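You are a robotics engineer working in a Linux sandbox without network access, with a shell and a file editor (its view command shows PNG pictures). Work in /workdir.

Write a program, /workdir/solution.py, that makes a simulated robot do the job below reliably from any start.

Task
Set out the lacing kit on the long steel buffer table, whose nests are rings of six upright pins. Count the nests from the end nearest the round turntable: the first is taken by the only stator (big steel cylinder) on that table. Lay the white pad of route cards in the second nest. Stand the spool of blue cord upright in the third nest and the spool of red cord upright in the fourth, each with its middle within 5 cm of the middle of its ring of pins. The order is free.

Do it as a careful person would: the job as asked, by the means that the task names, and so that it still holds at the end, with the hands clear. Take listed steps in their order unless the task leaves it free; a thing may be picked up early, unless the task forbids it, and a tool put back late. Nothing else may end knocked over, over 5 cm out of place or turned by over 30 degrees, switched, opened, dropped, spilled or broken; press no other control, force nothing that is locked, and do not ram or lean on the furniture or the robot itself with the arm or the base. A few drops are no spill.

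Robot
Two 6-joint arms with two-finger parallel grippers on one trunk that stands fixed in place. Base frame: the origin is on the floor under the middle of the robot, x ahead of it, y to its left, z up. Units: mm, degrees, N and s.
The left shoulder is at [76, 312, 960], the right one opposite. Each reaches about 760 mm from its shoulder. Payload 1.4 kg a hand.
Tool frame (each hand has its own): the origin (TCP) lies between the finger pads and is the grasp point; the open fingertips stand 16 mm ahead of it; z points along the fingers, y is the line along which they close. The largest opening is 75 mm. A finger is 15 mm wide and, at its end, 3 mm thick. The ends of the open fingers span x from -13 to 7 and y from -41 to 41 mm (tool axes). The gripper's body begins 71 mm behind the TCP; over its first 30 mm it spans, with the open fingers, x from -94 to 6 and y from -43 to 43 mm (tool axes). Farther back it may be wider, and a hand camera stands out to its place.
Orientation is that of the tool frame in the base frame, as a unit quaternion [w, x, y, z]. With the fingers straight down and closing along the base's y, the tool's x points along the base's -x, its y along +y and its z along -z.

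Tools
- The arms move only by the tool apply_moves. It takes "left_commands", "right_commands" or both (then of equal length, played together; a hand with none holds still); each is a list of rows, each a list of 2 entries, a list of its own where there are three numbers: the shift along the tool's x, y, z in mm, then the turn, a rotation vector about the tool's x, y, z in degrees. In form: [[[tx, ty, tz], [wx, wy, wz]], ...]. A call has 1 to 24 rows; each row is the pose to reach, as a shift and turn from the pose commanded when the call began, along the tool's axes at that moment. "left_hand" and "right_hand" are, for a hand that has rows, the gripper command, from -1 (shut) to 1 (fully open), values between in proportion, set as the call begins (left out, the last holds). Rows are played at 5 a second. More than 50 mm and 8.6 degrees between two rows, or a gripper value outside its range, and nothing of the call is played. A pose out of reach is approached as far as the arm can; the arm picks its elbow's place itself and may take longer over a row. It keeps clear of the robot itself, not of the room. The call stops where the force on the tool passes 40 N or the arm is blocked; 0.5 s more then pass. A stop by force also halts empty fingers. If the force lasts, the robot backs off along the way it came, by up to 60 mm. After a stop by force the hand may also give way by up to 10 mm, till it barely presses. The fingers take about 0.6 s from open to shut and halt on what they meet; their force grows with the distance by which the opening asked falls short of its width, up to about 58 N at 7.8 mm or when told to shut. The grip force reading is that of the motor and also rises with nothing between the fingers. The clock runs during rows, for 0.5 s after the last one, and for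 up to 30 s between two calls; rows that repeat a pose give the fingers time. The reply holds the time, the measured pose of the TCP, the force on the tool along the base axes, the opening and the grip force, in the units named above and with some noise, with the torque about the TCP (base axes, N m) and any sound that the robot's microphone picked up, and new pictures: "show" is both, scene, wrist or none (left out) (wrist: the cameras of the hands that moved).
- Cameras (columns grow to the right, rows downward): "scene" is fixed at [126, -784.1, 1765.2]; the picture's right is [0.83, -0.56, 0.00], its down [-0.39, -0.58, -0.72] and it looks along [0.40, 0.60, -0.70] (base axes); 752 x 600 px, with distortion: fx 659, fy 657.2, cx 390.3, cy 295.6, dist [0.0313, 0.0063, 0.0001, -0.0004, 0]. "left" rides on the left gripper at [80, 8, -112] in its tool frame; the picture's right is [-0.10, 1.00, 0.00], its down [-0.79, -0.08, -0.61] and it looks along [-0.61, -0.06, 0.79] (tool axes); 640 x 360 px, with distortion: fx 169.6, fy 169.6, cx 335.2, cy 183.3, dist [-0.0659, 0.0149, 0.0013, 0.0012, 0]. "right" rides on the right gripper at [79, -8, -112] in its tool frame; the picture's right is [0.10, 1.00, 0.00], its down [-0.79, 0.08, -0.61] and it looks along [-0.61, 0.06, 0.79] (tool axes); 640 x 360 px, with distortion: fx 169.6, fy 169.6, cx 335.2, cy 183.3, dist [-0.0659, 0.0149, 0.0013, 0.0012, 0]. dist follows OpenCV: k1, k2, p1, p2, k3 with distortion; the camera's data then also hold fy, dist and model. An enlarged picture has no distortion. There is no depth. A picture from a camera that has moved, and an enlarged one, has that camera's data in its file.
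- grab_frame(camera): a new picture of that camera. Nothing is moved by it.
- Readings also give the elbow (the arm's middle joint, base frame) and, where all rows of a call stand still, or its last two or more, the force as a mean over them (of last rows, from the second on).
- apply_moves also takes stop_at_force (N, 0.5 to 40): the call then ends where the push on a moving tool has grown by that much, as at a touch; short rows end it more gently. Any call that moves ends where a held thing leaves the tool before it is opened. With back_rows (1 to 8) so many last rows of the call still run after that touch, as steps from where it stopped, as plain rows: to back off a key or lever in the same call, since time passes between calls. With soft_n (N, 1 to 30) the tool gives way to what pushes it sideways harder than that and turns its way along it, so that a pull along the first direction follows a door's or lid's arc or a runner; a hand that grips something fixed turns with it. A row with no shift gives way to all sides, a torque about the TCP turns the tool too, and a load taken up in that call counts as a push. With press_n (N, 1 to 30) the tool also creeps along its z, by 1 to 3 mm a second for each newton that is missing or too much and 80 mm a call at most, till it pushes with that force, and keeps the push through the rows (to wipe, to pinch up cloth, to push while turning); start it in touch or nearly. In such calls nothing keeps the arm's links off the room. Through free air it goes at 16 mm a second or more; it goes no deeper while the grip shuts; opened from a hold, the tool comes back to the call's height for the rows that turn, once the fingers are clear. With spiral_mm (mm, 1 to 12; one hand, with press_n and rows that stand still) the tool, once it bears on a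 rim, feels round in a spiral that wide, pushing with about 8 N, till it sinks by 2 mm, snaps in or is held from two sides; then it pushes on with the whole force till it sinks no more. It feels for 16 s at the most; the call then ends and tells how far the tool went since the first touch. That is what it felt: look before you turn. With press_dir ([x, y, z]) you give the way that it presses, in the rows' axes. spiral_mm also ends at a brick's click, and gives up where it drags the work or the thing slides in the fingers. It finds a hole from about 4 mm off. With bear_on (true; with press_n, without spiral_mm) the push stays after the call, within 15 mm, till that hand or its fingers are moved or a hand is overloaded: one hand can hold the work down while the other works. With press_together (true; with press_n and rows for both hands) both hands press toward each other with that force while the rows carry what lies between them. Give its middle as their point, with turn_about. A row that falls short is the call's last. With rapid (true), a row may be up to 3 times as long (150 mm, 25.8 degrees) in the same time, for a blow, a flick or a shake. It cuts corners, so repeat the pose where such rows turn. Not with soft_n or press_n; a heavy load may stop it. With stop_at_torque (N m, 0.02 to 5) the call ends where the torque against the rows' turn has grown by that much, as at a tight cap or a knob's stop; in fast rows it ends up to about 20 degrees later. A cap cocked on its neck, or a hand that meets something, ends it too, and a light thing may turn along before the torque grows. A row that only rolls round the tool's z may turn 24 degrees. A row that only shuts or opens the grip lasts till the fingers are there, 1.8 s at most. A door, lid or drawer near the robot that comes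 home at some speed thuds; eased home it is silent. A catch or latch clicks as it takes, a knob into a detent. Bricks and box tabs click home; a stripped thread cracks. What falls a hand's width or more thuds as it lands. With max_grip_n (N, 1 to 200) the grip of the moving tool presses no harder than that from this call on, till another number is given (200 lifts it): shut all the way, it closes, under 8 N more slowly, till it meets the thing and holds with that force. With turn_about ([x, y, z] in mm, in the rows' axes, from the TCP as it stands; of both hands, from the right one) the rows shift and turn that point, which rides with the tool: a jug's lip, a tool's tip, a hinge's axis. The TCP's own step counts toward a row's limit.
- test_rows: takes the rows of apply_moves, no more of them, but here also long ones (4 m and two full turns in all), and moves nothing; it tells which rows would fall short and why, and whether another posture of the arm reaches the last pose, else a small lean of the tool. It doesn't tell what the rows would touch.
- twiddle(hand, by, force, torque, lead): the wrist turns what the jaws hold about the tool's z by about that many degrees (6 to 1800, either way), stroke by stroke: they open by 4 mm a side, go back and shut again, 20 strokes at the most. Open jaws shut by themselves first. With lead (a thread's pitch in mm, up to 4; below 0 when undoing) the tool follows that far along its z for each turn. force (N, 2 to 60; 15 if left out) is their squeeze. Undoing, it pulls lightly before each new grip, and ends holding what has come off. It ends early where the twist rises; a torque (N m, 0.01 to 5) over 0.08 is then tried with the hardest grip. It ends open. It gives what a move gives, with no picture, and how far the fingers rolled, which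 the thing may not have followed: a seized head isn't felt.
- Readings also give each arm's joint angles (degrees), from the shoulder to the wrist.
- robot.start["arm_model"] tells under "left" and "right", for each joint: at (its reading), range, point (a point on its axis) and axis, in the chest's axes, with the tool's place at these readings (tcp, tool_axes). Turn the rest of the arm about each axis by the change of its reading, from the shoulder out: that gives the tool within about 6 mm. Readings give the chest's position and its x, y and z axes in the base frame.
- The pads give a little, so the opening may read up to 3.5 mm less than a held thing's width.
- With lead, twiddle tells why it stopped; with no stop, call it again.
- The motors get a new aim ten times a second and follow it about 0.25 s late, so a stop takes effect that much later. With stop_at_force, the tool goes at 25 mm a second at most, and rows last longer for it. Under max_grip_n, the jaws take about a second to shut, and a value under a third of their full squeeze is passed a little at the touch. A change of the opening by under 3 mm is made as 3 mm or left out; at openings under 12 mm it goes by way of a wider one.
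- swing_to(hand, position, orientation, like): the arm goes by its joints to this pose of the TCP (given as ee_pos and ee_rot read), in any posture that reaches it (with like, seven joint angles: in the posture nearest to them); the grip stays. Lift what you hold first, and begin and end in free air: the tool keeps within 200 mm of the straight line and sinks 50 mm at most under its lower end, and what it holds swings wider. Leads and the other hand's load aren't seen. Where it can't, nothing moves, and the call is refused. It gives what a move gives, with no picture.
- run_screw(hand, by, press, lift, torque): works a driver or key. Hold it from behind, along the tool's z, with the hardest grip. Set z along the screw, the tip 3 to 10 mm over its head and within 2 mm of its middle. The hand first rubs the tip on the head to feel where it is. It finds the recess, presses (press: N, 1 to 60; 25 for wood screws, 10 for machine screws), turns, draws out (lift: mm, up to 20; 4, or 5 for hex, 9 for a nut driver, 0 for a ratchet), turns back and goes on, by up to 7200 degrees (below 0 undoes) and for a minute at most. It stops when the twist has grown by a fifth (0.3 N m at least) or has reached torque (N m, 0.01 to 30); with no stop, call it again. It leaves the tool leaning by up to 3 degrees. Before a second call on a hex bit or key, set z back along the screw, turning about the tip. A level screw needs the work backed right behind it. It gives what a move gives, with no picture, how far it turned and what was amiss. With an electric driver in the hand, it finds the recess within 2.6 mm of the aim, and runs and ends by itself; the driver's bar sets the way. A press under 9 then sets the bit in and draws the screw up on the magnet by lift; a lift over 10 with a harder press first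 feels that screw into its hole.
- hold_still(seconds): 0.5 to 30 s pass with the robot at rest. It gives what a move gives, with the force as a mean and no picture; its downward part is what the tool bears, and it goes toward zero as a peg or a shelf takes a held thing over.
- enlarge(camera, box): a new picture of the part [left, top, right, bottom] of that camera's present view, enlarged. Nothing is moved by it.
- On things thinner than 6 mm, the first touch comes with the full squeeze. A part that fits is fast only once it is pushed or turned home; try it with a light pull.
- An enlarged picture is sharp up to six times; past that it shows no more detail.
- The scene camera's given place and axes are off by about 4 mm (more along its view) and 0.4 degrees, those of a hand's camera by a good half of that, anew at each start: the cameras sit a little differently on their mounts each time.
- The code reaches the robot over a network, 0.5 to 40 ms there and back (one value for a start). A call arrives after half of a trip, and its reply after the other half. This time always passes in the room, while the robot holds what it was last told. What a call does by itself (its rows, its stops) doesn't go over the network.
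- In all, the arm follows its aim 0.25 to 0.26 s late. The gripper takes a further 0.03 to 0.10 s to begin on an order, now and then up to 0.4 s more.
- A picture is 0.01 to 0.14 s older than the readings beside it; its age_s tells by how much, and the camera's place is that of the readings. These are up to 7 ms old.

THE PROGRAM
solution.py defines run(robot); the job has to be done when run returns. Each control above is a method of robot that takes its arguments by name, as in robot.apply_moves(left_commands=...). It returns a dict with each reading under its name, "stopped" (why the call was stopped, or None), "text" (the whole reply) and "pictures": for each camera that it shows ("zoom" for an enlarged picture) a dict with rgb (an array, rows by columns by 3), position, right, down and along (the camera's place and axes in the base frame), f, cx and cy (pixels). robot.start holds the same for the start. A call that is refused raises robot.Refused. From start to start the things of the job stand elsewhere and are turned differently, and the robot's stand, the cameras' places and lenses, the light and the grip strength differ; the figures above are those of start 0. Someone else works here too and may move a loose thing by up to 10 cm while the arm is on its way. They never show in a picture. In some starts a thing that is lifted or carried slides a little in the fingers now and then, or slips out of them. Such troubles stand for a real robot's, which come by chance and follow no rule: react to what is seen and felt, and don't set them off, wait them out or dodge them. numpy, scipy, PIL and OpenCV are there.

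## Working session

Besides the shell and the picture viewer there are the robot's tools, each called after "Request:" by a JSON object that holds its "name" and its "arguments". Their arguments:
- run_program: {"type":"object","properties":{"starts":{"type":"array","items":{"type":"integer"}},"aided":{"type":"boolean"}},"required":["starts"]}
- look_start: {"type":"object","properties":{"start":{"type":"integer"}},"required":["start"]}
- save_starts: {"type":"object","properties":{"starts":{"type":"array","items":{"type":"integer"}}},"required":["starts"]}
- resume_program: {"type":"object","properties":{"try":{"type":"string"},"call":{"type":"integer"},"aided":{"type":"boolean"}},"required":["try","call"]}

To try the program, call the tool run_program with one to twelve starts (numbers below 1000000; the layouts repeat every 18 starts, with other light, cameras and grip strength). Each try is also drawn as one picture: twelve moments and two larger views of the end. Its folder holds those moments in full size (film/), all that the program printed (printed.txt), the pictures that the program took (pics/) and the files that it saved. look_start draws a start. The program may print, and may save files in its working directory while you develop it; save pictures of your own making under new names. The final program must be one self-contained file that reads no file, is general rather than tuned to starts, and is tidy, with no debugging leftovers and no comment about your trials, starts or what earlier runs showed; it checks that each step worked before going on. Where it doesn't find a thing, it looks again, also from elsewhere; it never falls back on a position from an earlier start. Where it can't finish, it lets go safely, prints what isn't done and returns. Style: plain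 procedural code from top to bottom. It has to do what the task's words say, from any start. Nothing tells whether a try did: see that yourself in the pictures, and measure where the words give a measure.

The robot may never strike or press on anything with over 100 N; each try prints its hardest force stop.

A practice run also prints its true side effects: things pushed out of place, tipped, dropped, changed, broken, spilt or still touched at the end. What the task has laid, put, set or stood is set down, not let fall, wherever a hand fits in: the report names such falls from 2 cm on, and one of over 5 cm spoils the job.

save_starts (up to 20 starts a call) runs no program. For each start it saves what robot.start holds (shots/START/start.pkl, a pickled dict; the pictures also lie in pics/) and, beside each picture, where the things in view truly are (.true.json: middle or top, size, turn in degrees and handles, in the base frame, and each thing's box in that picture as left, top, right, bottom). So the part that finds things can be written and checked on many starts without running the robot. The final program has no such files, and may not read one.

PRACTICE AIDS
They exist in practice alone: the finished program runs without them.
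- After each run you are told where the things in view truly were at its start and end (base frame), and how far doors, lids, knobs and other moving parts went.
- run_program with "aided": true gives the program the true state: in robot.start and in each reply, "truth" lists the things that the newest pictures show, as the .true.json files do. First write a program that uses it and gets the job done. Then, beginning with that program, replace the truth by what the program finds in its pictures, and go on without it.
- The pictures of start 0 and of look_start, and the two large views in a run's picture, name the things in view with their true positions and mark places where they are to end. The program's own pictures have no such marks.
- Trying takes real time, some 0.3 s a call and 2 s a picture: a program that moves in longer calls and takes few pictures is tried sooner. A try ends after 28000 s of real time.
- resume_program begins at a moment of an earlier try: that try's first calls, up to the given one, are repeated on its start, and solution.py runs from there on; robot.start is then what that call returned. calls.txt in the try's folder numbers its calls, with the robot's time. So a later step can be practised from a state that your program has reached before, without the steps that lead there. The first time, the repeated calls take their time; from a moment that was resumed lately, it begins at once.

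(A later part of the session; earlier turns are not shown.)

```bash
cd /workdir; cat src/a_base.py
```

```text
"""Sets out the lacing kit on the buffer table: red spool to nest 4, blue spool to nest 3, pad to nest 2.

The table is found by its rings of pins. The same pins tell, in each picture of a hand camera, where that
hand truly is. Poses are 4 x 4 matrices; lengths are in mm and angles in degrees.
"""
from functools import partial
from types import SimpleNamespace

import cv2
import numpy as np
from scipy.spatial.transform import Rotation

UP = np.array([0.0, 0.0, 1.0])

# The table's frame has its origin on the top, in the middle of nest 1; the other nests follow along -y.
TABLE_Z, TABLE_HALF, NEST_PITCH = 1000.0, 134.0, 305.0
RING = np.array([[116.7, 21.1], [79.3, -87.6], [-30.5, -114.1], [-93.2, -72.7], [-118.4, 4.3], [-59.3, 102.7],
                 [50.1, 107.9]])
PIN_HEIGHT = 60.0
PIN_SIDES = [(10.2, 4), (10.2, 9), (10.2, 14), (5.7, 28), (5.7, 35), (5.7, 42), (5.5, 49), (4.4, 56)]
PIN_ARCS = [(10.2, 0, [-40, 0, 40]), (10.2, 17, [-40, 0, 40]), (10.2, 18, [-125, 125]), (3.6, 60, [0, 150, 210])]
STATOR_RADIUS, STATOR_BODY, STATOR_TOP, WINDING_RADIUS = 107.5, 167.0, 205.0, 89.0

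# A spool's frame has its origin in the middle of its foot, the pad's in its very middle with x along its length.
SPOOL_RADIUS, SPOOL_HEIGHT, CORD_RADIUS, FLANGE = 35.0, 78.0, 30.0, 4.0
SPOOL_MIDDLE = UP * SPOOL_HEIGHT / 2
PAD_HALF = np.array([74.0, 52.5, 4.75])
PAD_SIGMA = [8, 8, 0.4, 0.3, 0.3, 5]
NEST_OF = {"red": 4, "blue": 3, "pad": 2}
NAMES = {"red": "red spool", "blue": "blue spool", "pad": "pad"}

SIDE = {"left": 1, "right": -1}
WRIST = np.array([-44.4, 0.0, -166.2])
UPPER_ARM, FOREARM, FOREARM_SET, WRIST_LINK = 264.0, 252.3, 13.76, 74.0
JOINT_LOW = np.array([-140, -88, 0, -88, -88, -118])
JOINT_HIGH = np.array([140, 118, 175, 88, 88, 118])
FULL_OPENING, FULL_GRIP = 75.0, 200.0


# ---------------------------------------------------------------- Geometry

def dot(a, b):
    return (a * b).sum(-1, keepdims=True)


def size(vectors):
    return np.linalg.norm(vectors, axis=-1)


def unit(vectors):
    return vectors / (size(vectors)[..., None] + 1e-9)


def grid(*ranges):
    return np.stack(np.meshgrid(*ranges, indexing="ij"), -1).reshape(-1, len(ranges)).astype(float)


def pose(rotation=np.eye(3), position=(0, 0, 0)):
    T = np.zeros(np.broadcast_shapes(np.shape(rotation)[:-2], np.shape(position)[:-1]) + (4, 4))
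    T[..., :3, :3], T[..., :3, 3], T[..., 3, 3] = rotation, position, 1
    return T


def turn(degrees):
    degrees = np.array(degrees, float)
    return Rotation.from_rotvec(degrees.reshape(-1, 3), degrees=True).as_matrix().reshape(degrees.shape + (3,))


def facing(azimuth, pitch, roll=0):
    """A tool that points along the azimuth, pitched down from level; with no roll its camera is underneath."""
    angles = np.stack(np.broadcast_arrays(azimuth, np.add(pitch, 90), roll), -1)
    return Rotation.from_euler("ZYZ", angles.reshape(-1, 3), degrees=True).as_matrix().reshape(angles.shape + (3,))


def azimuth_of(vectors):
    return np.degrees(np.arctan2(vectors[..., 1], vectors[..., 0]))


def pitch_of(directions):
    return np.degrees(np.arcsin(np.clip(-directions[..., 2], -1, 1)))


def tilt_of(T):
    return np.degrees(np.arccos(np.clip(T[..., 2, 2], -1, 1)))


def carry(T, points):
    """Points given in the frame T, in the frame that T is given in. Many frames give one set of points each."""
    points = np.asarray(points, float) @ np.swapaxes(T[..., :3, :3], -1, -2)
    return points + (T[..., None, :3, 3] if points.ndim == T.ndim else T[..., :3, 3])


def local(T, points):
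    return carry(np.linalg.inv(T), points)


def difference(A, B):
    """The shift and the turn, along the base's axes, that lead from the poses A to the poses B."""
    R = B[..., :3, :3] @ np.swapaxes(A[..., :3, :3], -1, -2)
    spin = Rotation.from_matrix(R.reshape(-1, 3, 3)).as_rotvec(degrees=True).reshape(R.shape[:-1])
    return np.concatenate([B[..., :3, 3] - A[..., :3, 3], spin], -1)


def moved(T, step):
    return pose(turn(step[..., 3:]) @ T[..., :3, :3], T[..., :3, 3] + step[..., :3])


def shifted(T, shift):
    return pose(T[..., :3, :3], T[..., :3, 3] + shift)


def nudged(T, step, pivot):
    """T turned by step[3:] about the pivot, then shifted by step[:3]."""
    R = turn(step[3:])
    return pose(R, pivot - R @ pivot + step[:3]) @ T


def swing(a, b):
    """The least turn that takes the direction a to the direction b."""
    return np.degrees(np.arccos(np.clip(dot(a, b), -1, 1))) * unit(np.cross(a, b))


def between(A, B, count):
    shares = np.arange(1, count + 1)[:, None] / count
    return moved(A[..., None, :, :], difference(A, B)[..., None, :] * shares)


def circle(radius, z, count):
    a = np.arange(count) * 2 * np.pi / count
    return np.column_stack([radius * np.cos(a), radius * np.sin(a), np.full(count, z)])


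def nest(number):
    return np.array([0, NEST_PITCH * (1 - number), 0])


def pins(nests):
    return np.array([nest(number) + [x, y, 0] for number in nests for x, y in RING])


# ---------------------------------------------------------------- Pictures and outlines

def camera_pose(picture):
    return pose(np.column_stack([picture["right"], picture["down"], picture["along"]]), picture["position"])


def as_view(picture, camera):
    return SimpleNamespace(rgb=np.asarray(picture["rgb"], np.float32), pose=camera, eye=camera[:3, 3],
                           focal=np.array([picture["f"], picture.get("fy", picture["f"])]),
                           centre=np.array([picture["cx"], picture["cy"]]), dist=picture.get("dist", np.zeros(5)))


def project(view, points):
    ray = (points - view.eye) @ view.pose[:3, :3]
    depth = np.maximum(ray[..., 2], 1e-3)
    x, y = np.clip(ray[..., 0] / depth, -9, 9), np.clip(ray[..., 1] / depth, -9, 9)
    k1, k2, p1, p2, k3 = view.dist
    r = x * x + y * y
    gain = 1 + r * (k1 + r * (k2 + r * k3))
    pixels = np.stack([x * gain + 2 * p1 * x * y + p2 * (r + 2 * x * x),
                       y * gain + 2 * p2 * x * y + p1 * (r + 2 * y * y)], -1) * view.focal + view.centre
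    pixels[(ray[..., 2] < 10) | (r > 5)] = -1000
    return pixels


def in_frame(view, pixels, margin=2):
    return np.all((pixels > margin) & (pixels < np.array(view.rgb.shape[1::-1]) - 1 - margin), -1)


def sample(image, pixels):
    flat = np.asarray(pixels, np.float32).reshape(-1, 2)
    padded = np.vstack([flat, np.zeros((-len(flat) % 1024, 2), np.float32)]).reshape(-1, 1024, 2)
    values = cv2.remap(image, padded, None, cv2.INTER_LINEAR).reshape(-1, *image.shape[2:])
    return values[:len(flat)].reshape(pixels.shape[:-1] + image.shape[2:])


def blur(image, sigma):
    return cv2.GaussianBlur(image, (0, 0), sigma)


def lightness(view):
    return np.log(blur(view.rgb.mean(2), 1.5) + 10)


def gradient(image):
    sharp = blur(image, 0.8) - blur(image, 3.2)
    return np.dstack([cv2.Sobel(sharp, cv2.CV_32F, 1, 0), cv2.Sobel(sharp, cv2.CV_32F, 0, 1)]) / 8


def grey_gradient(view):
    return gradient(np.log(view.rgb.mean(2) + 40)) / 0.02


def edge_field(grad):
    """Per pixel: how clear an edge is there (0 to 1), as a vector at twice the angle of its normal."""
    gx, gy = grad[..., 0], grad[..., 1]
    return np.dstack([gx * gx - gy * gy, 2 * gx * gy]) / (gx * gx + gy * gy + 1)[..., None]


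def normals(view, points, tangents):
    pixels = project(view, points)
    along = unit(project(view, points + tangents) - pixels)
    return pixels, np.stack([along[..., 1], -along[..., 0]], -1)


def edge_match(field, pixels, normal):
    value = sample(field, pixels)
    nx, ny = normal[..., 0], normal[..., 1]
    return value[..., 0] * (nx * nx - ny * ny) + value[..., 1] * 2 * nx * ny


def joined(parts):
    return np.vstack([points for points, _ in parts]), np.vstack([tangents for _, tangents in parts])


def round_outline(centre, eye, sides, arcs):
    """Points and tangents on the outline of an upright round thing as seen from eye.
    sides: (radius, height); arcs: (radius, height, angles from the side that faces the eye)."""
    to_eye = (eye - centre)[:2]
    front = np.arctan2(to_eye[1], to_eye[0])
    points, tangents = [], []
    for radius, z in sides:
        for sign in (-1, 1):
            a = front + sign * np.arccos(radius / max(size(to_eye), radius))
            points.append([radius * np.cos(a), radius * np.sin(a), z])
            tangents.append([0, 0, sign])
    for radius, z, angles in arcs:
        for a in front + np.radians(angles):
            points.append([radius * np.cos(a), radius * np.sin(a), z])
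            tangents.append([-np.sin(a), np.cos(a), 0])
    return centre + np.array(points), np.array(tangents, float)


def search_outline(view, field, outline, T, pivot, sigma, blurs, count=3000, keep=40):
    """Poses near T, best first, at which the outline covers the most edges; a coarse-to-fine random search.
    sigma is how far each of the six freedoms (shift, and turn about the pivot) is expected to be off."""
    points, tangents = outline(local(T, view.eye))
    points = carry(T, points)
    pixels, normal = normals(view, points, tangents @ T[:3, :3].T)
    shown = in_frame(view, pixels, -2 * blurs[0])
    if shown.sum() < 12:
        return [T]
    rng = np.random.default_rng(0)
    points, pixels, normal, sigma = points[shown], pixels[shown], normal[shown], np.array(sigma, float)
    slope = np.hstack([dot(project(view, carry(nudged(np.eye(4), 0.01 * step, pivot), points)) - pixels, normal)
                       for step in np.diag(sigma)]).clip(-1, 1) / 0.01
    steps, spread = np.zeros((1, 6)), np.eye(6)
    for width in blurs:
        steps = steps[np.arange(count) % len(steps)]
        steps[keep:] += rng.standard_normal((count - keep, 6)) @ spread.T
        some = rng.permutation(len(points))[:250]
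        tried = carry(pose(turn(steps[:, 3:] * sigma[3:]), pivot + steps[:, :3] * sigma[:3]), (points[some] - pivot)[None])
        score = edge_match(blur(field, width), project(view, tried), normal[some]).mean(1) - 0.002 * size(steps) ** 2
        metric = slope.T @ slope / len(slope) / width ** 2 + np.eye(6)
        kept = []
        for i in np.argsort(-score)[:10 * keep]:
            apart = steps[kept] - steps[i]
            if len(kept) < keep and np.all(dot(apart @ metric, apart) > 0.7):
                kept.append(i)
        steps, spread = steps[kept], 0.5 * np.linalg.cholesky(np.linalg.inv(metric))
    return [nudged(T, step * sigma, pivot) for step in steps]


def outline_misses(view, points, target, normal, T):
    return dot(project(view, carry(T, points)) - target, normal)[:, 0]


def fit_outline(view, grad, outline, T, pivot, sigma, reaches, signed=False):
    """The pose near T at which the outline lies on the picture's edges, which are sought within each of the
    reaches (pixels) in turn; and for each point of the outline how well an edge bears it out (0 to 1)."""
    step, sigma, start = np.zeros(6), np.array(sigma, float), T
    for reach in reaches:
        points, tangents = outline(local(T, view.eye))
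        pixels, normal = normals(view, carry(T, points), tangents @ T[:3, :3].T)
        offsets = np.linspace(-1.5, 1.5, 49) * (reach + 1)
        values = sample(grad, pixels[:, None] + offsets[:, None] * normal[:, None])
        across = dot(values, normal[:, None])[..., 0]
        across = np.maximum(across, 0) if signed else np.abs(across)
        peak = (across >= np.roll(across, 1, 1)) & (across > np.roll(across, -1, 1))
        clear = peak * (across ** 2 / (size(values) ** 2 + 1)) ** 2
        best = (clear * across ** 0.3 * np.exp(-0.5 * (offsets / reach) ** 2))[:, 1:-1].argmax(1) + 1
        weight = clear[np.arange(len(best)), best] * in_frame(view, pixels)
        misses = partial(outline_misses, view, points, pixels + offsets[best, None] * normal, normal)
        for _ in range(3):
            miss = misses(nudged(start, step, pivot))
            slope = np.column_stack([misses(nudged(start, step + 0.01 * e, pivot)) - miss for e in np.eye(6)]) / 0.01
            w = weight * (np.abs(slope).max(1) < 500) / (1 + (2 * miss / reach) ** 2) / (2 * reach) ** 2
            step = step - np.linalg.solve(slope.T @ (slope * w[:, None]) + np.diag(sigma ** -2),
                                          slope.T @ (w * miss) + step / sigma ** 2)
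        T = nudged(start, step, pivot)
    return T, weight * np.exp(-0.5 * (misses(T) / reaches[-1]) ** 2)


def hidden_by(view, T, balls):
    """The pixels that are covered by these balls, given in the frame T."""
    mask = np.zeros(view.rgb.shape[:2], np.uint8)
    directions = unit(np.random.default_rng(0).standard_normal((60, 3)))
    for ball in balls:
        pixels = project(view, carry(T, ball[:3] + ball[3] * directions))
        if pixels.min() > -1000:
            cv2.fillConvexPoly(mask, cv2.convexHull(pixels.astype(np.int32)), 1)
    return cv2.morphologyEx(mask, cv2.MORPH_CLOSE, np.ones((15, 15))) > 0


# ---------------------------------------------------------------- Finding the table

def pins_outline(feet, eye):
    return joined([round_outline(foot, eye, PIN_SIDES, PIN_ARCS) for foot in feet])


def in_sight(feet, eye):
    """Which of these pins are near the eye and not hidden by the stator."""
    line = (feet - eye)[..., :2]
    nearest = eye[..., :2] + line * np.clip(-dot(line, eye[..., :2]) / dot(line, line), 0, 1)
    return (size(nearest) > STATOR_RADIUS + 3) & (size(feet - eye) < 480)


def table_outline(eye):
    """The pins in sight, the stator, and the table's front edge."""
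    feet = pins(range(1, 6))
    feet = feet[in_sight(feet, eye)]
    stator = round_outline(np.zeros(3), eye, [(STATOR_RADIUS, z) for z in range(65, 165, 8)],
                           [(STATOR_RADIUS, STATOR_BODY, range(-60, 61, 6))])
    edge = grid([-TABLE_HALF], eye[1] + np.arange(-300, 301, 12), [0])
    return joined([round_outline(foot, eye, PIN_SIDES, PIN_ARCS) for foot in feet]
                  + [stator, (edge, np.tile([0, 1, 0], (len(edge), 1)))])


def pin_likeness(view, field, feet):
    """How much the picture looks as if a lone pin stood at each of these places."""
    side = unit(np.cross(UP, view.eye - feet))
    busy, soft = blur(size(field), 1.5), blur(field, 1.0)
    _, normal = normals(view, feet + 30 * UP, UP)
    total = 0
    for radius, z in PIN_SIDES[::2] + PIN_SIDES[-1:]:
        for sign in (-1, 1):
            total += edge_match(soft, project(view, feet + sign * radius * side + z * UP), normal)
            total -= sample(busy, project(view, feet + sign * (radius + 14) * side + z * UP))
    return np.maximum(total / 10, 0).astype(np.float32)


def stator_likeness(view, field, T):
    """How much the picture looks as if a stator stood at T: a steel cylinder under a pale ring of winding."""
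    eye = local(T, view.eye)
    points, tangents = round_outline(np.zeros(3), eye, [(STATOR_RADIUS, z) for z in range(40, 165, 15)],
                                     [(STATOR_RADIUS, STATOR_BODY, range(-85, 90, 5))])
    edges = edge_match(blur(field, 1.2), *normals(view, carry(T, points), tangents @ T[:3, :3].T)).mean()
    light, ring = lightness(view), circle(WINDING_RADIUS, STATOR_TOP - 13, 60)
    across = 19 * unit(np.cross(np.cross(UP, ring), ring - eye))
    middle, *flanks = (project(view, carry(T, ring + k * across)) for k in (0, -1, 1))
    contrast = sum(np.tanh((sample(light, middle) - sample(light, flank)) / 0.3) * in_frame(view, flank)
                   for flank in flanks)
    return edges + (contrast * in_frame(view, middle)).mean() / 2


def find_table(view):
    """The table's frame in a view of the scene, or None. The row of pin rings is found first, then the
    ring that holds the stator."""
    grad = grey_gradient(view)
    field = edge_field(grad)
    step, xs, ys = 3.0, np.arange(100, 1050, 3.0), np.arange(-1300, 1100, 3.0)
    likeness = pin_likeness(view, field, grid(xs, ys, [TABLE_Z])).reshape(len(xs), len(ys))
    likeness = blur(cv2.dilate(likeness, np.ones((2, 2))), 0.8).T.copy()
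    origins = grid(np.arange(330, 800, step), np.arange(0, NEST_PITCH, step), [TABLE_Z])
    guesses = []
    for yaw in np.arange(-20, 20.1, 0.5):
        spots = origins[:, None] + pins(range(5)) @ turn(yaw * UP).T
        score = sample(likeness, (spots[..., :2] - [xs[0], ys[0]]) / step).sum(1)
        guesses.append((score.max(), pose(turn(yaw * UP), origins[score.argmax()])))
    T = max(guesses, key=lambda guess: guess[0])[1]

    feet, sigma = pins(range(-2, 7)), [8, 8, 8, 0.4, 0.4, 0.6]
    seen = sample(likeness, (carry(T, feet)[:, :2] - [xs[0], ys[0]]) / step).reshape(-1, len(RING))
    clearest = pins(np.argsort(-np.median(seen, 1))[:3] - 2)
    outline, pivot = partial(pins_outline, clearest), carry(T, clearest).mean(0)
    T = search_outline(view, field, outline, T, pivot, sigma, [2, 1.5, 1, 0.7, 0.7], 1500, 20)[0]
    T, _ = fit_outline(view, grad, outline, T, pivot, sigma, [1.5, 1, 0.7])

    _, support = fit_outline(view, grad, partial(pins_outline, feet), T, pivot, np.full(6, 1e-3), [0.7])
    shown = in_frame(view, project(view, carry(T, feet + 30 * UP)), 12)
    per_pin = support.reshape(len(feet), -1).mean(1)
    evidence = ((per_pin - 0.6 * np.percentile(per_pin[shown], 85)) * shown).reshape(-1, len(RING)).sum(1)
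    firsts = [T @ pose(position=nest(number)) for number in range(-2, 4)]
    T = firsts[np.argmax([stator_likeness(view, field, first) + 0.3 * evidence[i + 1:].sum()
                          for i, first in enumerate(firsts)])]
    T, support = fit_outline(view, grad, partial(pins_outline, pins(range(2, 6))), T, carry(T, nest(3)), sigma,
                             [1.5, 1, 0.7])
    return T if support.sum() > 100 else None


def fit_table(view, grad, table, pivot, sigma):
    """Where the table appears to be in a hand camera's view, near where it should be, or None."""
    found = search_outline(view, edge_field(grad), table_outline, table, pivot, sigma, [8, 6, 4, 3, 2, 1.5, 1, 1])
    fits = [fit_outline(view, grad, table_outline, T, pivot, sigma, [2, 1.5, 1]) for T in found[:3]]
    T, support = max(fits, key=lambda fit: fit[1].sum())
    return T if support.sum() > 65 else None


# ---------------------------------------------------------------- Finding the spools and the pad

def cord_colour(view, colour):
    """Per pixel: how clearly it has the colour of this cord (0 to 1)."""
    rgb = blur(view.rgb, 0.7)
    rgb = rgb / np.median((rgb[::4, ::4] + 1) / (rgb[::4, ::4, 1:2] + 1), (0, 1))
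    own, rest = (rgb[..., 0], rgb[..., 2]) if colour == "red" else (rgb[..., 2], rgb[..., 0])
    return np.clip(((own - np.maximum(rgb[..., 1], rest)) / (own + 15) - 0.17) / 0.15, 0, 1)


def other_end(spools):
    return spools @ pose(turn([180, 0, 0]), SPOOL_HEIGHT * UP)


def cord_cover(view, cord, T):
    """Roughly, how well the patch of cord colour in the picture is that of a spool at each of the poses T."""
    T = np.where(local(T, view.eye)[:, 2:, None] < SPOOL_MIDDLE[2], other_end(T), T)
    eye = local(T, view.eye)
    top = np.clip(72 - 8 * (eye[:, 2:] - SPOOL_HEIGHT) / size(eye[:, None, :2]), 15, 72)
    inside = grid([CORD_RADIUS], [-55, -20, 20, 55], [0.1, 0.5, 0.9])
    around = np.vstack([grid([36], [-90, 90], [15, 35, 55]), grid([28], [-40, 0, 40], [SPOOL_HEIGHT]),
                        grid([34], [-40, 0, 40], [2])])
    cover = 0
    for weight, spots, z in ((1, inside, 6 + inside[:, 2] * (top - 6)), (-1.5, around, around[:, 2])):
        a = np.radians(azimuth_of(eye)[:, None] + spots[:, 1])
        points = np.stack(np.broadcast_arrays(spots[:, 0] * np.cos(a), spots[:, 0] * np.sin(a), z), -1)
        cover += weight * sample(cord, project(view, carry(T, points))).mean(1)
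    return cover


def cord_overlap(view, cord, T):
    """How far the cord of a spool at the pose T and the patch of cord colour about it coincide (up to 1)."""
    def paint(mask, points, value):
        return cv2.fillConvexPoly(mask, cv2.convexHull(project(view, carry(T, points)).round().astype(np.int32)), value)

    ends, height = (FLANGE, SPOOL_HEIGHT - FLANGE), local(T, view.eye)[2]
    mask = paint(np.zeros(cord.shape, np.uint8), np.vstack([circle(CORD_RADIUS, z, 24) for z in ends]), 1)
    reach = np.sqrt(mask.sum())
    about = cv2.distanceTransform(1 - mask, cv2.DIST_L2, 3) < reach
    if not ends[0] < height < ends[1]:
        paint(mask, circle(SPOOL_RADIUS, np.clip(height, *ends), 24), 0)
    return ((cord * mask).sum() + 0.002 * reach ** 2) / (np.maximum(cord ** 2 * about, mask).sum() + 0.004 * reach ** 2 + 20)


def spool_outline(eye):
    """The outline of a spool with its rounded rims, seen from above its middle, less what its top flange hides."""
    rim, top, under = SPOOL_RADIUS - 0.7, SPOOL_HEIGHT - 0.7, SPOOL_HEIGHT - FLANGE
    above, around = eye[2] > SPOOL_HEIGHT, np.arange(-174, 180, 12)
    near = np.cos(np.radians(around)) > rim / max(size(eye[:2]), rim)
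    sides = [(CORD_RADIUS - 1, z) for z in np.linspace(12, 68, 16)] + [(rim, 2)]
    points, tangents = round_outline(np.zeros(3), eye, sides, [(rim, 0, around[near])])
    at_flange = points + (eye - points) * (under - points[:, 2:]) / (eye[2] - points[:, 2:])
    shown = ~above | (size(at_flange[:, :2]) > rim + 2)
    arcs = [(rim, under, around[near]), (rim, top, np.r_[around[~near], around[~near] + 6] if above else around[near])]
    flange = round_outline(np.zeros(3), eye, [(rim, z) for z in (75, 76, 77)] * int(near.sum() > 8), arcs)
    return joined([(points[shown], tangents[shown]), flange])


def fit_spool(view, grad, cord, T, pivot, sigma):
    """The spool's pose near T that suits the picture best, and how well it does by outline and colour (up to 2)."""
    flip = other_end if local(T, view.eye)[2] < SPOOL_MIDDLE[2] else np.array
    found = search_outline(view, edge_field(grad), spool_outline, flip(T), pivot, sigma, [3, 2, 1.5, 1, 0.7], 600, 12)
    fits = [fit_outline(view, grad, spool_outline, guess, pivot, sigma, [1.5, 1]) for guess in (*found[:3], flip(T))]
    return max(((flip(T), support.mean() + cord_overlap(view, cord, T)) for T, support in fits), key=lambda fit: fit[1])


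def resting_spools(places, azimuth, tilt):
    """Poses of a spool that rests on the table with its middle over these places, tilted toward the azimuth."""
    height = SPOOL_RADIUS * np.sin(np.radians(tilt)) + SPOOL_MIDDLE[2] * np.cos(np.radians(tilt))
    return pose(facing(azimuth, tilt - 90), places * [1, 1, 0] + (TABLE_Z + height) * UP) @ pose(position=-SPOOL_MIDDLE)


def find_spool(view, table, colour, last):
    """The pose of the spool of this colour where it is seen on the table, upright, lying or leaning, or None.
    One that has fallen over may show little of its cord, so it is also sought where it was last seen."""
    cord, grad = cord_colour(view, colour), grey_gradient(view)
    flat, free = [5, 5, 1, 0.01, 0.01, 10], [5, 5, 3, 8, 8, 10]
    best, score = None, 0.8
    if last is not None and tilt_of(last) > 10:
        T, fit = fit_spool(view, grad, cord, last, carry(last, SPOOL_MIDDLE), flat if abs(tilt_of(last) - 90) < 3 else free)
        if fit > score and tilt_of(T) > 10:
            best, score = T, fit
    places = table @ pose(position=grid(np.arange(-135, 136, 3), np.arange(-1300, 0, 3), [0]))
    cover = cord_cover(view, cord, places)
    if score > 1.25 or cover.max() < 0.05:
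        return best

    foot = np.median(places[cover > cover.max() - 0.03, :3, 3], 0)
    T, fit = fit_spool(view, grad, cord, pose(position=foot), foot, [5, 5, 1, 0.01, 0.01, 0.01])
    if fit > score:
        best, score = T, fit
    if score > 1.25:
        return best

    places = foot + grid(range(-80, 81, 5), range(-80, 81, 5), [0])
    for tilt, azimuths, sigma, doubt in ((90, range(0, 180, 15), flat, 0.05), (65, range(0, 360, 20), free, 0.13),
                                         (20, range(0, 360, 60), free, 0.15)):
        spools = np.array([resting_spools(places, azimuth, tilt) for azimuth in azimuths])
        cover = np.array([cord_cover(view, cord, T) for T in spools])
        for i in np.argsort(-cover.max(1))[:3]:
            T = spools[i, cover[i].argmax()]
            T, fit = fit_spool(view, grad, cord, T, carry(T, SPOOL_MIDDLE), sigma)
            if fit - doubt > score and tilt_of(T) > 10:
                best, score = T, fit - doubt
    return best


def pad_rim(count):
    """Points round the pad's edge, and the outward direction at each."""
    points, outward = [], []
    for out in np.array([[1, 0, 0], [0, 1, 0], [-1, 0, 0], [0, -1, 0]]):
        points += [(out + share * np.cross(UP, out)) * PAD_HALF for share in np.linspace(-0.88, 0.88, count)]
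        outward += [out] * count
    return np.array(points), np.array(outward, float)


def pad_silhouette(eye, count):
    rim, outward = pad_rim(count)
    eye = eye[..., None, :]
    return rim - np.sign(dot(eye - rim, outward) * eye[..., 2:]) * PAD_HALF * UP, np.cross(UP, outward)


def pad_outline(eye):
    """The pad's silhouette, and the other edges of the sides that face the eye."""
    points, tangents = pad_silhouette(eye, 20)
    near = points[:, 2] * eye[2] < 0
    return joined([(points, tangents), (points[near] * [1, 1, -1], tangents[near])])


def pad_likeness(view, field, T):
    """How much the picture looks as if the pad lay at each of the poses T: pale, plain and with sharp edges."""
    points, tangents = pad_silhouette(local(T, view.eye), 5)
    rim, outward = pad_rim(5)
    light = lightness(view)
    pixels, normal = normals(view, carry(T, points), tangents @ np.swapaxes(T[:, :3, :3], 1, 2))
    inside = sample(light, project(view, carry(T, (0.7 * rim + PAD_HALF * UP)[None])))
    outside = sample(light, project(view, carry(T, points + 10 * outward)))
    likeness = edge_match(blur(field, 2), pixels, normal) + 0.3 * np.tanh((inside - outside) / 0.2)
    return (likeness * in_frame(view, pixels)).mean(1) - 0.5 * inside.std(1)


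def fit_pad(view, grad, field, T):
    """The pad's pose near T, and how well it suits the picture by outline, contrast and likeness."""
    T, support = fit_outline(view, grad, pad_outline, T, T[:3, 3], PAD_SIGMA, [1.5, 1])
    rim, outward = pad_rim(20)
    inside = project(view, carry(T, rim + PAD_HALF * UP - 1.5 * outward))
    outside = project(view, carry(T, pad_silhouette(local(T, view.eye), 20)[0] + 1.5 * outward))
    paler = np.log((sample(view.rgb, inside).mean(1) + 10) / (sample(view.rgb, outside).mean(1) + 10))
    contrast = (np.tanh(paler / 0.2) * in_frame(view, outside)).mean()
    return T, 0.4 * support.mean() + contrast + pad_likeness(view, field, T[None])[0]


def find_pad(view, table, last):
    """The pad's pose where it is seen lying flat on the stator or on the table, or None. Less evidence will do
    where it was last seen."""
    grad = grey_gradient(view)
    field = edge_field(grad)
    known = [last] if last is not None and tilt_of(last) < 3 else []
    guesses = list(known)
    for places in (grid(range(-110, 111, 6), range(-110, 111, 6), [STATOR_TOP]),
                   grid(range(-90, 91, 6), range(-900, -150, 6), [0])):
        poses = np.array([table @ pose(turn(yaw * UP), places + PAD_HALF * UP) for yaw in range(0, 180, 6)])
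        likeness = np.array([pad_likeness(view, field, T) for T in poses])
        guesses += [poses[i, likeness[i].argmax()] for i in np.argsort(-likeness.max(1))[:3]]
    found = [search_outline(view, field, pad_outline, T, T[:3, 3], PAD_SIGMA, [3, 2, 1.5, 1, 0.7], 1000, 15)[0]
             for T in guesses]
    T, _ = max((fit_pad(view, grad, field, T) for T in found), key=lambda fit: fit[1])

    # The pad's print and its sides make edges close to its rim, which a fit may have caught instead.
    beside = T @ pose(position=grid([-8, 0, 8], range(-10, 11, 5), [0]))
    T, score = max((fit_pad(view, grad, field, T) for T in beside), key=lambda fit: fit[1])
    as_before = known and size(T[:3, 3] - last[:3, 3]) < 14 and abs(T[:3, 0] @ last[:3, 1]) < 0.1
    return T if score > (1 if as_before else 1.3) else None


def finger_outline(eye):
    """The inner edges of the fully open fingers, in the tool frame."""
    edges = np.array([[0.75 * z - 17, sign * FULL_OPENING / 2, z] for sign in (-1, 1) for z in range(12, -28, -2)])
    return edges, np.tile([0.6, 0, 0.8], (len(edges), 1))
```

```bash
cd /workdir; cat src/b_arm.py
```

```text
# ---------------------------------------------------------------- The arms' reach and room

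def arm_base(hand):
    return np.array([60.0, 300.0 * SIDE[hand], 960.0])


def arm_posture(hand, T):
    """For tool poses T: the six joint angles, and the places of the shoulder, the elbow and the two wrist joints."""
    wrist = T[..., :3, 3] + T[..., :3, :3] @ WRIST
    out = unit((wrist - arm_base(hand)) * [1, 1, 0])
    side = np.cross(UP, out)
    aside = np.arcsin(np.clip(dot(T[..., :3, 2], side), -1, 1))
    link = unit(T[..., :3, 2] - np.sin(aside) * side)
    shoulder, knuckle = arm_base(hand) + 20 * out, wrist - WRIST_LINK * link
    span = knuckle - shoulder
    bend = np.arccos(np.clip((dot(span, span) - UPPER_ARM ** 2 - FOREARM ** 2) / (2 * UPPER_ARM * FOREARM), -1, 1))
    lean = np.arctan2(dot(span, out), dot(span, UP))
    lean -= np.arctan2(FOREARM * np.sin(bend), UPPER_ARM + FOREARM * np.cos(bend))
    elbow = shoulder + UPPER_ARM * (np.sin(lean) * out + np.cos(lean) * UP)
    bend += np.radians(FOREARM_SET)
    nod = (np.arctan2(dot(link, out), dot(link, UP)) - lean - bend + np.pi) % (2 * np.pi) - np.pi
    axis = np.cross(side, link)
    roll = np.arctan2(-dot(T[..., :3, 1], axis), dot(T[..., :3, 0], axis))
    angles = np.concatenate([np.arctan2(out[..., 1:2], out[..., :1]), lean, bend, nod, aside, roll], -1)
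    return np.degrees(angles), (shoulder, elbow, knuckle, wrist)


def gripper_balls(hand, opening):
    """The gripper with its camera, as rows of x, y, z and radius in the tool frame; the camera comes first."""
    balls = [[83, 8 * SIDE[hand], -116, 22], [45, 4 * SIDE[hand], -130, 14], [10, 0, -130, 14]]
    balls += [[-44, 0, z, 34] for z in (-110, -140)]
    balls += [[x, y, -86, 19] for x in (-78, -44, -10) for y in (-27, 0, 27)]
    for z, width, count in ((13, 13, 2), (2, 21, 2), (-12, 31, 2), (-28, 43, 3), (-46, 60, 3), (-62, 95, 4)):
        radius = 2 + 0.16 * (16 - z)
        for x in np.linspace(5 - radius, 5 - width + radius, count):
            balls += [[x, sign * (opening / 2 + radius), z, radius + 1] for sign in (-1, 1)]
    return np.array(balls, float)


def thing_balls(name, T):
    """A spool or the pad at the pose T, as rows of x, y, z and radius."""
    if name == "pad":
        centres, radius = np.vstack([0.93 * pad_rim(6)[0], grid([-35, 0, 35], [-20, 20], [0])]), 9
    else:
        centres, radius = np.vstack([circle(24, z, 8) for z in (10, 39, 68)]), 13
    return np.column_stack([carry(T, centres), np.full(len(centres), radius)])


def column(place, radius, height):
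    """An upright cylinder that stands at this place: x, y, radius, bottom and top."""
    return [place[0], place[1], radius, place[2], place[2] + height]


def fixtures(table):
    """What stands on the table and isn't to be moved, and the robot's stand, as upright cylinders."""
    parts = [(nest(1), STATOR_RADIUS, STATOR_BODY), (nest(1), 103, STATOR_TOP), ([-88, 20, 0], 40, 310)]
    parts += [(foot, 7, PIN_HEIGHT) for foot in pins(range(1, 6))]
    parts += [(foot, 10.5, 18) for foot in pins(range(2, 5))]
    parts += [(nest(number) + [113, 128, 0], 24, 85) for number in range(1, 6)]
    parts += [(nest(5), 140, SPOOL_HEIGHT)]
    stand = [column([-60, y, 0], 190, 915) for y in (-300, 0, 300)] + [column([60, y, 0], 50, 1000) for y in (-300, 300)]
    return [column(carry(table, place), radius, height) for place, radius, height in parts] + stand


def obstacles(cell, but=None):
    """The fixtures and the loose things, but for one, as upright cylinders."""
    found = fixtures(cell.table)
    if cell.things["pad"] is None:
        found.append(column(carry(cell.table, STATOR_TOP * UP), STATOR_RADIUS + 60, 10))
    for name, T in cell.things.items():
        if T is None or name == but:
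            continue
        if name != "pad" and tilt_of(T) < 10:
            found.append(column(T[:3, 3], SPOOL_RADIUS, SPOOL_HEIGHT))
        else:
            found += [column(ball[:3] - ball[3] * UP, ball[3] + 3, 2 * ball[3]) for ball in thing_balls(name, T)]
    return found


def arm_columns(hand, T):
    _, (shoulder, elbow, knuckle, wrist) = arm_posture(hand, T)
    gripper = carry(T, [[-44, 0, -90], [-10, 0, -30], [50, 0, -116]])
    return [column(place - 60 * UP, 60, 120) for place in (shoulder, elbow, (elbow + knuckle) / 2, knuckle, wrist, *gripper)]


def corner(a, b):
    return np.hypot(np.maximum(a, 0), np.maximum(b, 0)) + np.minimum(np.maximum(a, b), 0)


def gaps(table, cylinders, points):
    """How far each point is from the table, from what lies behind it, and from the cylinders."""
    x, _, z = np.moveaxis(local(table, points), -1, 0)
    gap = np.minimum(corner(-TABLE_HALF - x, z), 175 - x).astype(np.float32)
    x, y, z = np.moveaxis(points, -1, 0).astype(np.float32)
    low, high = y.min() - 100, y.max() + 100
    for cx, cy, radius, bottom, top in np.array(cylinders, np.float32):
        if low - radius < cy < high + radius:
            gap = np.minimum(gap, corner(np.hypot(x - cx, y - cy) - radius, np.maximum(z - top, bottom - z)))
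    return gap


def wrist_frame(hand, T):
    """The wrist's place, and the tool's axes as they would be without the roll of the last joint."""
    z, wrist = T[..., :3, 2], T[..., :3, 3] + T[..., :3, :3] @ WRIST
    x = unit(np.cross(np.cross(UP, wrist - arm_base(hand)), z))
    return wrist, np.stack([x, np.cross(z, x), z], -1)


def corrected(arm, T, sign=1):
    """The true poses for these readings or, with a sign of -1, roughly the readings for these true poses.
    The readings' error is a shift of the wrist and a twist about its axes."""
    wrist, axes = wrist_frame(arm.hand, T)
    rotation = turn(sign * axes @ arm.twist) @ T[..., :3, :3]
    return pose(rotation, wrist + sign * arm.offset - rotation @ WRIST)


def as_read(arm, T):
    """What the arm's readings are when its tool truly is at the pose T."""
    rough = corrected(arm, T, -1)
    return rough @ np.linalg.inv(corrected(arm, rough)) @ T


def reach_left(arm, T):
    """How far the tool poses T are from the end of the arm's reach or of a joint's range, in mm; and its joints."""
    angles, joints = arm_posture(arm.hand, corrected(arm, T, -1))
    slack = np.minimum(angles - JOINT_LOW, JOINT_HIGH - angles).min(-1)
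    return np.array(np.minimum(3 * slack, 1.2 * (UPPER_ARM + FOREARM - size(joints[2] - joints[0])) - 2)), joints


def ease(arm, balls, table, cylinders, T):
    """How much room and reach the arm has at the tool poses T, in mm."""
    room, joints = reach_left(arm, T)
    reached = room > 0
    if reached.any():
        shoulder, elbow, knuckle, wrist = (joint[reached][:, None] for joint in joints)
        centres = carry(T[reached], balls[None, :, :3])
        links = elbow + np.linspace(0, 1, 5)[:, None] * (knuckle - elbow)
        free = gaps(table, cylinders, np.hstack([centres, links, wrist])) - np.r_[balls[:, 3], [45] * 6]
        offsets, upper = centres - shoulder, elbow - shoulder
        own = size(offsets - upper * np.clip(dot(offsets, upper) / UPPER_ARM ** 2, 0, 1)) - balls[:, 3] - 35
        room[reached] = np.minimum(room[reached], np.minimum(free.min(1), own.min(1)))
    return room


def route_costs(start, vias, goal, room_at, count):
    """For routes by way of these poses: their length, weighted by how tight they are, and their least room."""
    ends = np.broadcast_to(np.array([start, goal]), (len(vias), 2, 4, 4))
    stops = np.concatenate([ends[:, :1], vias, ends[:, 1:]], 1)
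    steps = difference(stops[:, :-1], stops[:, 1:])
    lengths = np.hypot(size(steps[..., :3]), 3 * size(steps[..., 3:]))
    room = room_at(between(stops[:, :-1], stops[:, 1:], count))
    tightness = (np.maximum(35 - room, 0) / 8) ** 2 + 3 * np.maximum(8 - room, 0)
    return (lengths * (1 + tightness.mean(-1))).sum(1) + 20 * tightness.max((1, 2)), room.min((1, 2))


def plan_route(start, goal, room_at, sway=10):
    """Poses that lead from start to goal by a short way with room to spare, or None. On the way the tool may lean
    by some times the sway."""
    rng = np.random.default_rng(0)
    at_ends = min(room_at(start), room_at(goal))
    best = between(start, goal, 3)[None, :2]
    for spread in (1, 1, 0.6, 0.6, 0.4, 0.3, 0.2, 0.1, 0):
        least = route_costs(start, best[:1], goal, room_at, 30)[1][0]
        if least > 30 or spread == 0:
            break
        steps = rng.standard_normal((120, 2, 6)) * spread * [70, 70, 70, sway, sway, 15]
        steps[:len(best)] = 0
        vias = moved(best[np.arange(120) % len(best)], steps)
        best = vias[np.argsort(route_costs(start, vias, goal, room_at, 10)[0])[:5]]
    return [*best[0], goal] if least > min(at_ends - 3, 6) else None


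# ---------------------------------------------------------------- Moving and looking

STILL = [[0, 0, 0], [0, 0, 0]]


def other(hand):
    return "left" if hand == "right" else "right"


def note(cell, reply):
    for hand, arm in cell.arms.items():
        w, x, y, z = reply[hand + "_ee_rot"]
        arm.read = pose(Rotation.from_quat([x, y, z, w]).as_matrix(), reply[hand + "_ee_pos"])
        arm.width, arm.squeeze = reply[hand + "_gripper_width"], reply[hand + "_grip_force"]
    return reply


def tool(cell, hand):
    """The tool's true pose: its reading, corrected by what its camera last saw."""
    return corrected(cell.arms[hand], cell.arms[hand].read)


def holding(cell, hand):
    arm = cell.arms[hand]
    return arm.load is not None and (5 < arm.width < 12 if arm.load == "pad" else 64 < arm.width < 73)


def room_for(cell, hand):
    """A function that tells the room at poses of this hand as it is now. What it holds is to stay over the table."""
    arm = cell.arms[hand]
    balls = gripper_balls(hand, arm.width)
    cylinders = obstacles(cell, arm.load) + arm_columns(other(hand), tool(cell, other(hand)))
    if not arm.load:
        return partial(ease, arm, balls, cell.table, cylinders)

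    def room_with_load(T):
        within_edge = (np.linalg.inv(cell.table) @ T @ arm.in_hand)[..., 0, 3] + TABLE_HALF
        room = ease(arm, np.vstack([balls, thing_balls(arm.load, arm.in_hand)]), cell.table, cylinders, T)
        return np.minimum(room, 0.4 * within_edge)
    return room_with_load


def room_around(cell, hand, name, opening):
    """A function that tells the room at poses of this hand round a thing, which itself doesn't count."""
    return partial(ease, cell.arms[hand], gripper_balls(hand, opening), cell.table, obstacles(cell, name))


def follow(cell, hand, stops, pace=35, **options):
    """Leads the tool in straight lines through these poses. False if it was stopped or fell short."""
    arm = cell.arms[hand]
    stops = [as_read(arm, stop) for stop in stops]
    while stops:
        path = [arm.rest]
        while stops and len(path) <= 24:
            step = difference(path[-1], stops[0])
            count = int(max(size(step[:3]), 5 * size(step[3:])) / pace) + 1
            path += list(between(path[-1], stops[0], count))
            if len(path) <= 25:
                stops.pop(0)
        path = np.array(path[1:25])
        rows = [[T[:3, 3].tolist(), Rotation.from_matrix(T[:3, :3]).as_rotvec(degrees=True).tolist()]
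                for T in np.linalg.inv(arm.rest) @ path]
        reply = note(cell, cell.robot.apply_moves(**{hand + "_commands": rows}, **options))
        miss = difference(path[-1], arm.read)
        if reply["stopped"] or size(miss[:3]) > 50 or size(miss[3:]) > 10:
            print(f"The {hand} arm stopped: {reply['stopped'] or 'it fell short'}")
            arm.rest = arm.read
            return False
        arm.rest = moved(path[-1], 0.5 * miss)
        if arm.load and not holding(cell, hand):
            return False
    return True


def settle(cell, hand, goal, tolerance, **options):
    """Brings the tool to the goal within the tolerance along its own axes, as far as the joints' friction lets it.
    False if it stays well short."""
    for tries_left in range(5, -1, -1):
        excess = (np.abs(local(goal, tool(cell, hand)[:3, 3])) - tolerance).max()
        if excess < 0 or tries_left == 0 or (excess > 12 and tries_left < 4):
            return excess < 5
        if not follow(cell, hand, [goal], 15, **options):
            return False


def parking_pose(cell, hand):
    """A roomy pose on the robot's side of the table."""
    rotation = facing(np.arange(20, 51, 10)[:, None] * SIDE[hand], [30, 45])
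    poses = pose(rotation, arm_base(hand) + 270 * unit(rotation[..., 2] * [1, 1, 0]) + 170 * UP).reshape(-1, 4, 4)
    return poses[room_for(cell, hand)(poses).argmax()]


def travel(cell, hand, goal):
    """Takes the hand to the goal by a free way, if need be round by the robot's side. False if it doesn't get there."""
    arm, start, room_at = cell.arms[hand], tool(cell, hand), room_for(cell, hand)
    route = plan_route(start, goal, room_at, 0) if arm.load in ("red", "blue") else None
    route = route or plan_route(start, goal, room_at)
    if route is None and not arm.load:
        aside = parking_pose(cell, hand)
        legs = [plan_route(start, aside, room_at), plan_route(aside, goal, room_at)]
        route = legs[0] + legs[1] if all(legs) else None
    if route is None:
        print(f"The {hand} arm has no free way to {goal[:3, 3].round()}")
        return False
    arm.parked = False
    return follow(cell, hand, route, 22 if arm.load else 35)


def set_opening(cell, hand, opening, force=FULL_GRIP):
    note(cell, cell.robot.apply_moves(**{hand + "_commands": [STILL], hand + "_hand": 2 * opening / FULL_OPENING - 1},
                                      max_grip_n=force))


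def park(cell, hand):
    arm = cell.arms[hand]
    arm.parked = arm.parked or travel(cell, hand, parking_pose(cell, hand))
    return arm.parked


def scene_view(cell):
    return as_view(cell.robot.grab_frame(camera="scene")["pictures"]["scene"], cell.scene_camera)


def hand_view(cell, hand):
    """A picture from the hand's camera, fitted to the table, by which the hand's true pose is brought up to
    date. None if the table can't be made out in it."""
    arm = cell.arms[hand]
    picture = note(cell, cell.robot.apply_moves(**{hand + "_commands": [STILL]}, show="wrist"))["pictures"][hand]
    view = as_view(picture, arm.mount)
    grad = grey_gradient(view)
    if arm.width > FULL_OPENING - 1 and not arm.load:
        fingers, support = fit_outline(view, grad, finger_outline, np.eye(4), np.zeros(3),
                                       [0.01, 2, 0.01, 0.01, 0.01, 0.01], [3, 2, 1])
        if support.mean() > 0.65:
            arm.mount_errors.append(fingers[1, 3])
    mount = shifted(arm.mount, [0, -np.median(arm.mount_errors or [0]), 0])

    T = tool(cell, hand)
    view = as_view(picture, T @ mount)
    balls = gripper_balls(hand, arm.width)[3:]
    if arm.load:
        balls = np.vstack([balls, thing_balls(arm.load, arm.in_hand)])
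    fit = partial(fit_table, view, grad * ~hidden_by(view, T, balls)[..., None], cell.table, carry(T, WRIST / 2))
    table = fit([6, 6, 6, 1.5, 1.5, 1.5]) if arm.calibrated else None
    if table is None:
        table = fit([12, 12, 12, 3, 3, 3])
    if table is None:
        print(f"The {hand} camera can't make out the table")
        return None
    T = cell.table @ np.linalg.inv(table) @ T
    wrist, axes = wrist_frame(hand, arm.read)
    arm.twist, arm.offset, arm.calibrated = difference(arm.read, T)[3:] @ axes, carry(T, WRIST) - wrist, True
    return as_view(picture, T @ mount)


def in_picture(cameras, points):
    """Which of the points a hand's camera shows past the fingers, from each of these poses."""
    x, y, z = np.moveaxis(local(cameras, points[None]), -1, 0)
    return (np.abs(x) < 1.7 * z) & (y > -z) & (y < np.where(np.abs(x) > 0.8 * z, z, -0.17 * z))


def lookout(cell, hand, place):
    """Takes the hand to a roomy pose from which its camera looks down on all round this place and sees enough
    pins, and gives the view from there, or None. Each call for the same place looks from somewhere else."""
    if not park(cell, other(hand)):
        return None
    arm = cell.arms[hand]
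    offset, pitch, roll, right, down, distance = grid(range(-45, 61, 15), range(5, 50, 10), [-90, -45, 0, 45, 90],
                                                      [-0.9, -0.6, -0.3, 0, 0.3, 0.6, 0.9], [-0.6, -0.45], [250, 300]).T
    rotation = facing(azimuth_of(place - arm_base(hand)) + offset * SIDE[hand], pitch, roll)
    in_tool = carry(arm.mount, distance[:, None] * unit(np.column_stack([right, down, np.ones(len(right))])))
    poses = pose(rotation, place) @ pose(position=-in_tool)
    cameras = poses @ arm.mount
    eyes, feet = cameras[:, :3, 3], pins(range(1, 6)) + 30 * UP
    pins_shown = in_picture(cameras, carry(cell.table, feet)) & in_sight(feet, local(cell.table, eyes)[:, None])
    sight_line = eyes[:, None] + np.linspace(0.1, 0.6, 6)[:, None] * (place - eyes)[:, None]
    room = room_for(cell, hand)(poses)
    merit = (np.minimum(room, 50) + 70 * in_picture(cameras, place + circle(85, 0, 12)).mean(1)
             + 4 * np.minimum(pins_shown.sum(1), 8) + np.minimum(gaps(cell.table, fixtures(cell.table), sight_line).min(1), 30)
             + 1.5 * np.minimum(np.degrees(np.arcsin((eyes[:, 2] - place[2]) / distance)), 28)
             - 0.05 * distance - 0.05 * np.abs(offset) - 0.05 * np.abs(roll) - 5 * np.abs(right) - 1000 * (room < 25))
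    for _ in range(2):
        used = sum(np.exp(-(size(eyes - eye) / 40) ** 2) for eye in arm.lookouts)
        best = (merit - 15 * used).argmax()
        arm.lookouts.append(eyes[best])
        view = hand_view(cell, hand) if room[best] > 10 and travel(cell, hand, poses[best]) else None
        if view is not None:
            return view
    return None
```

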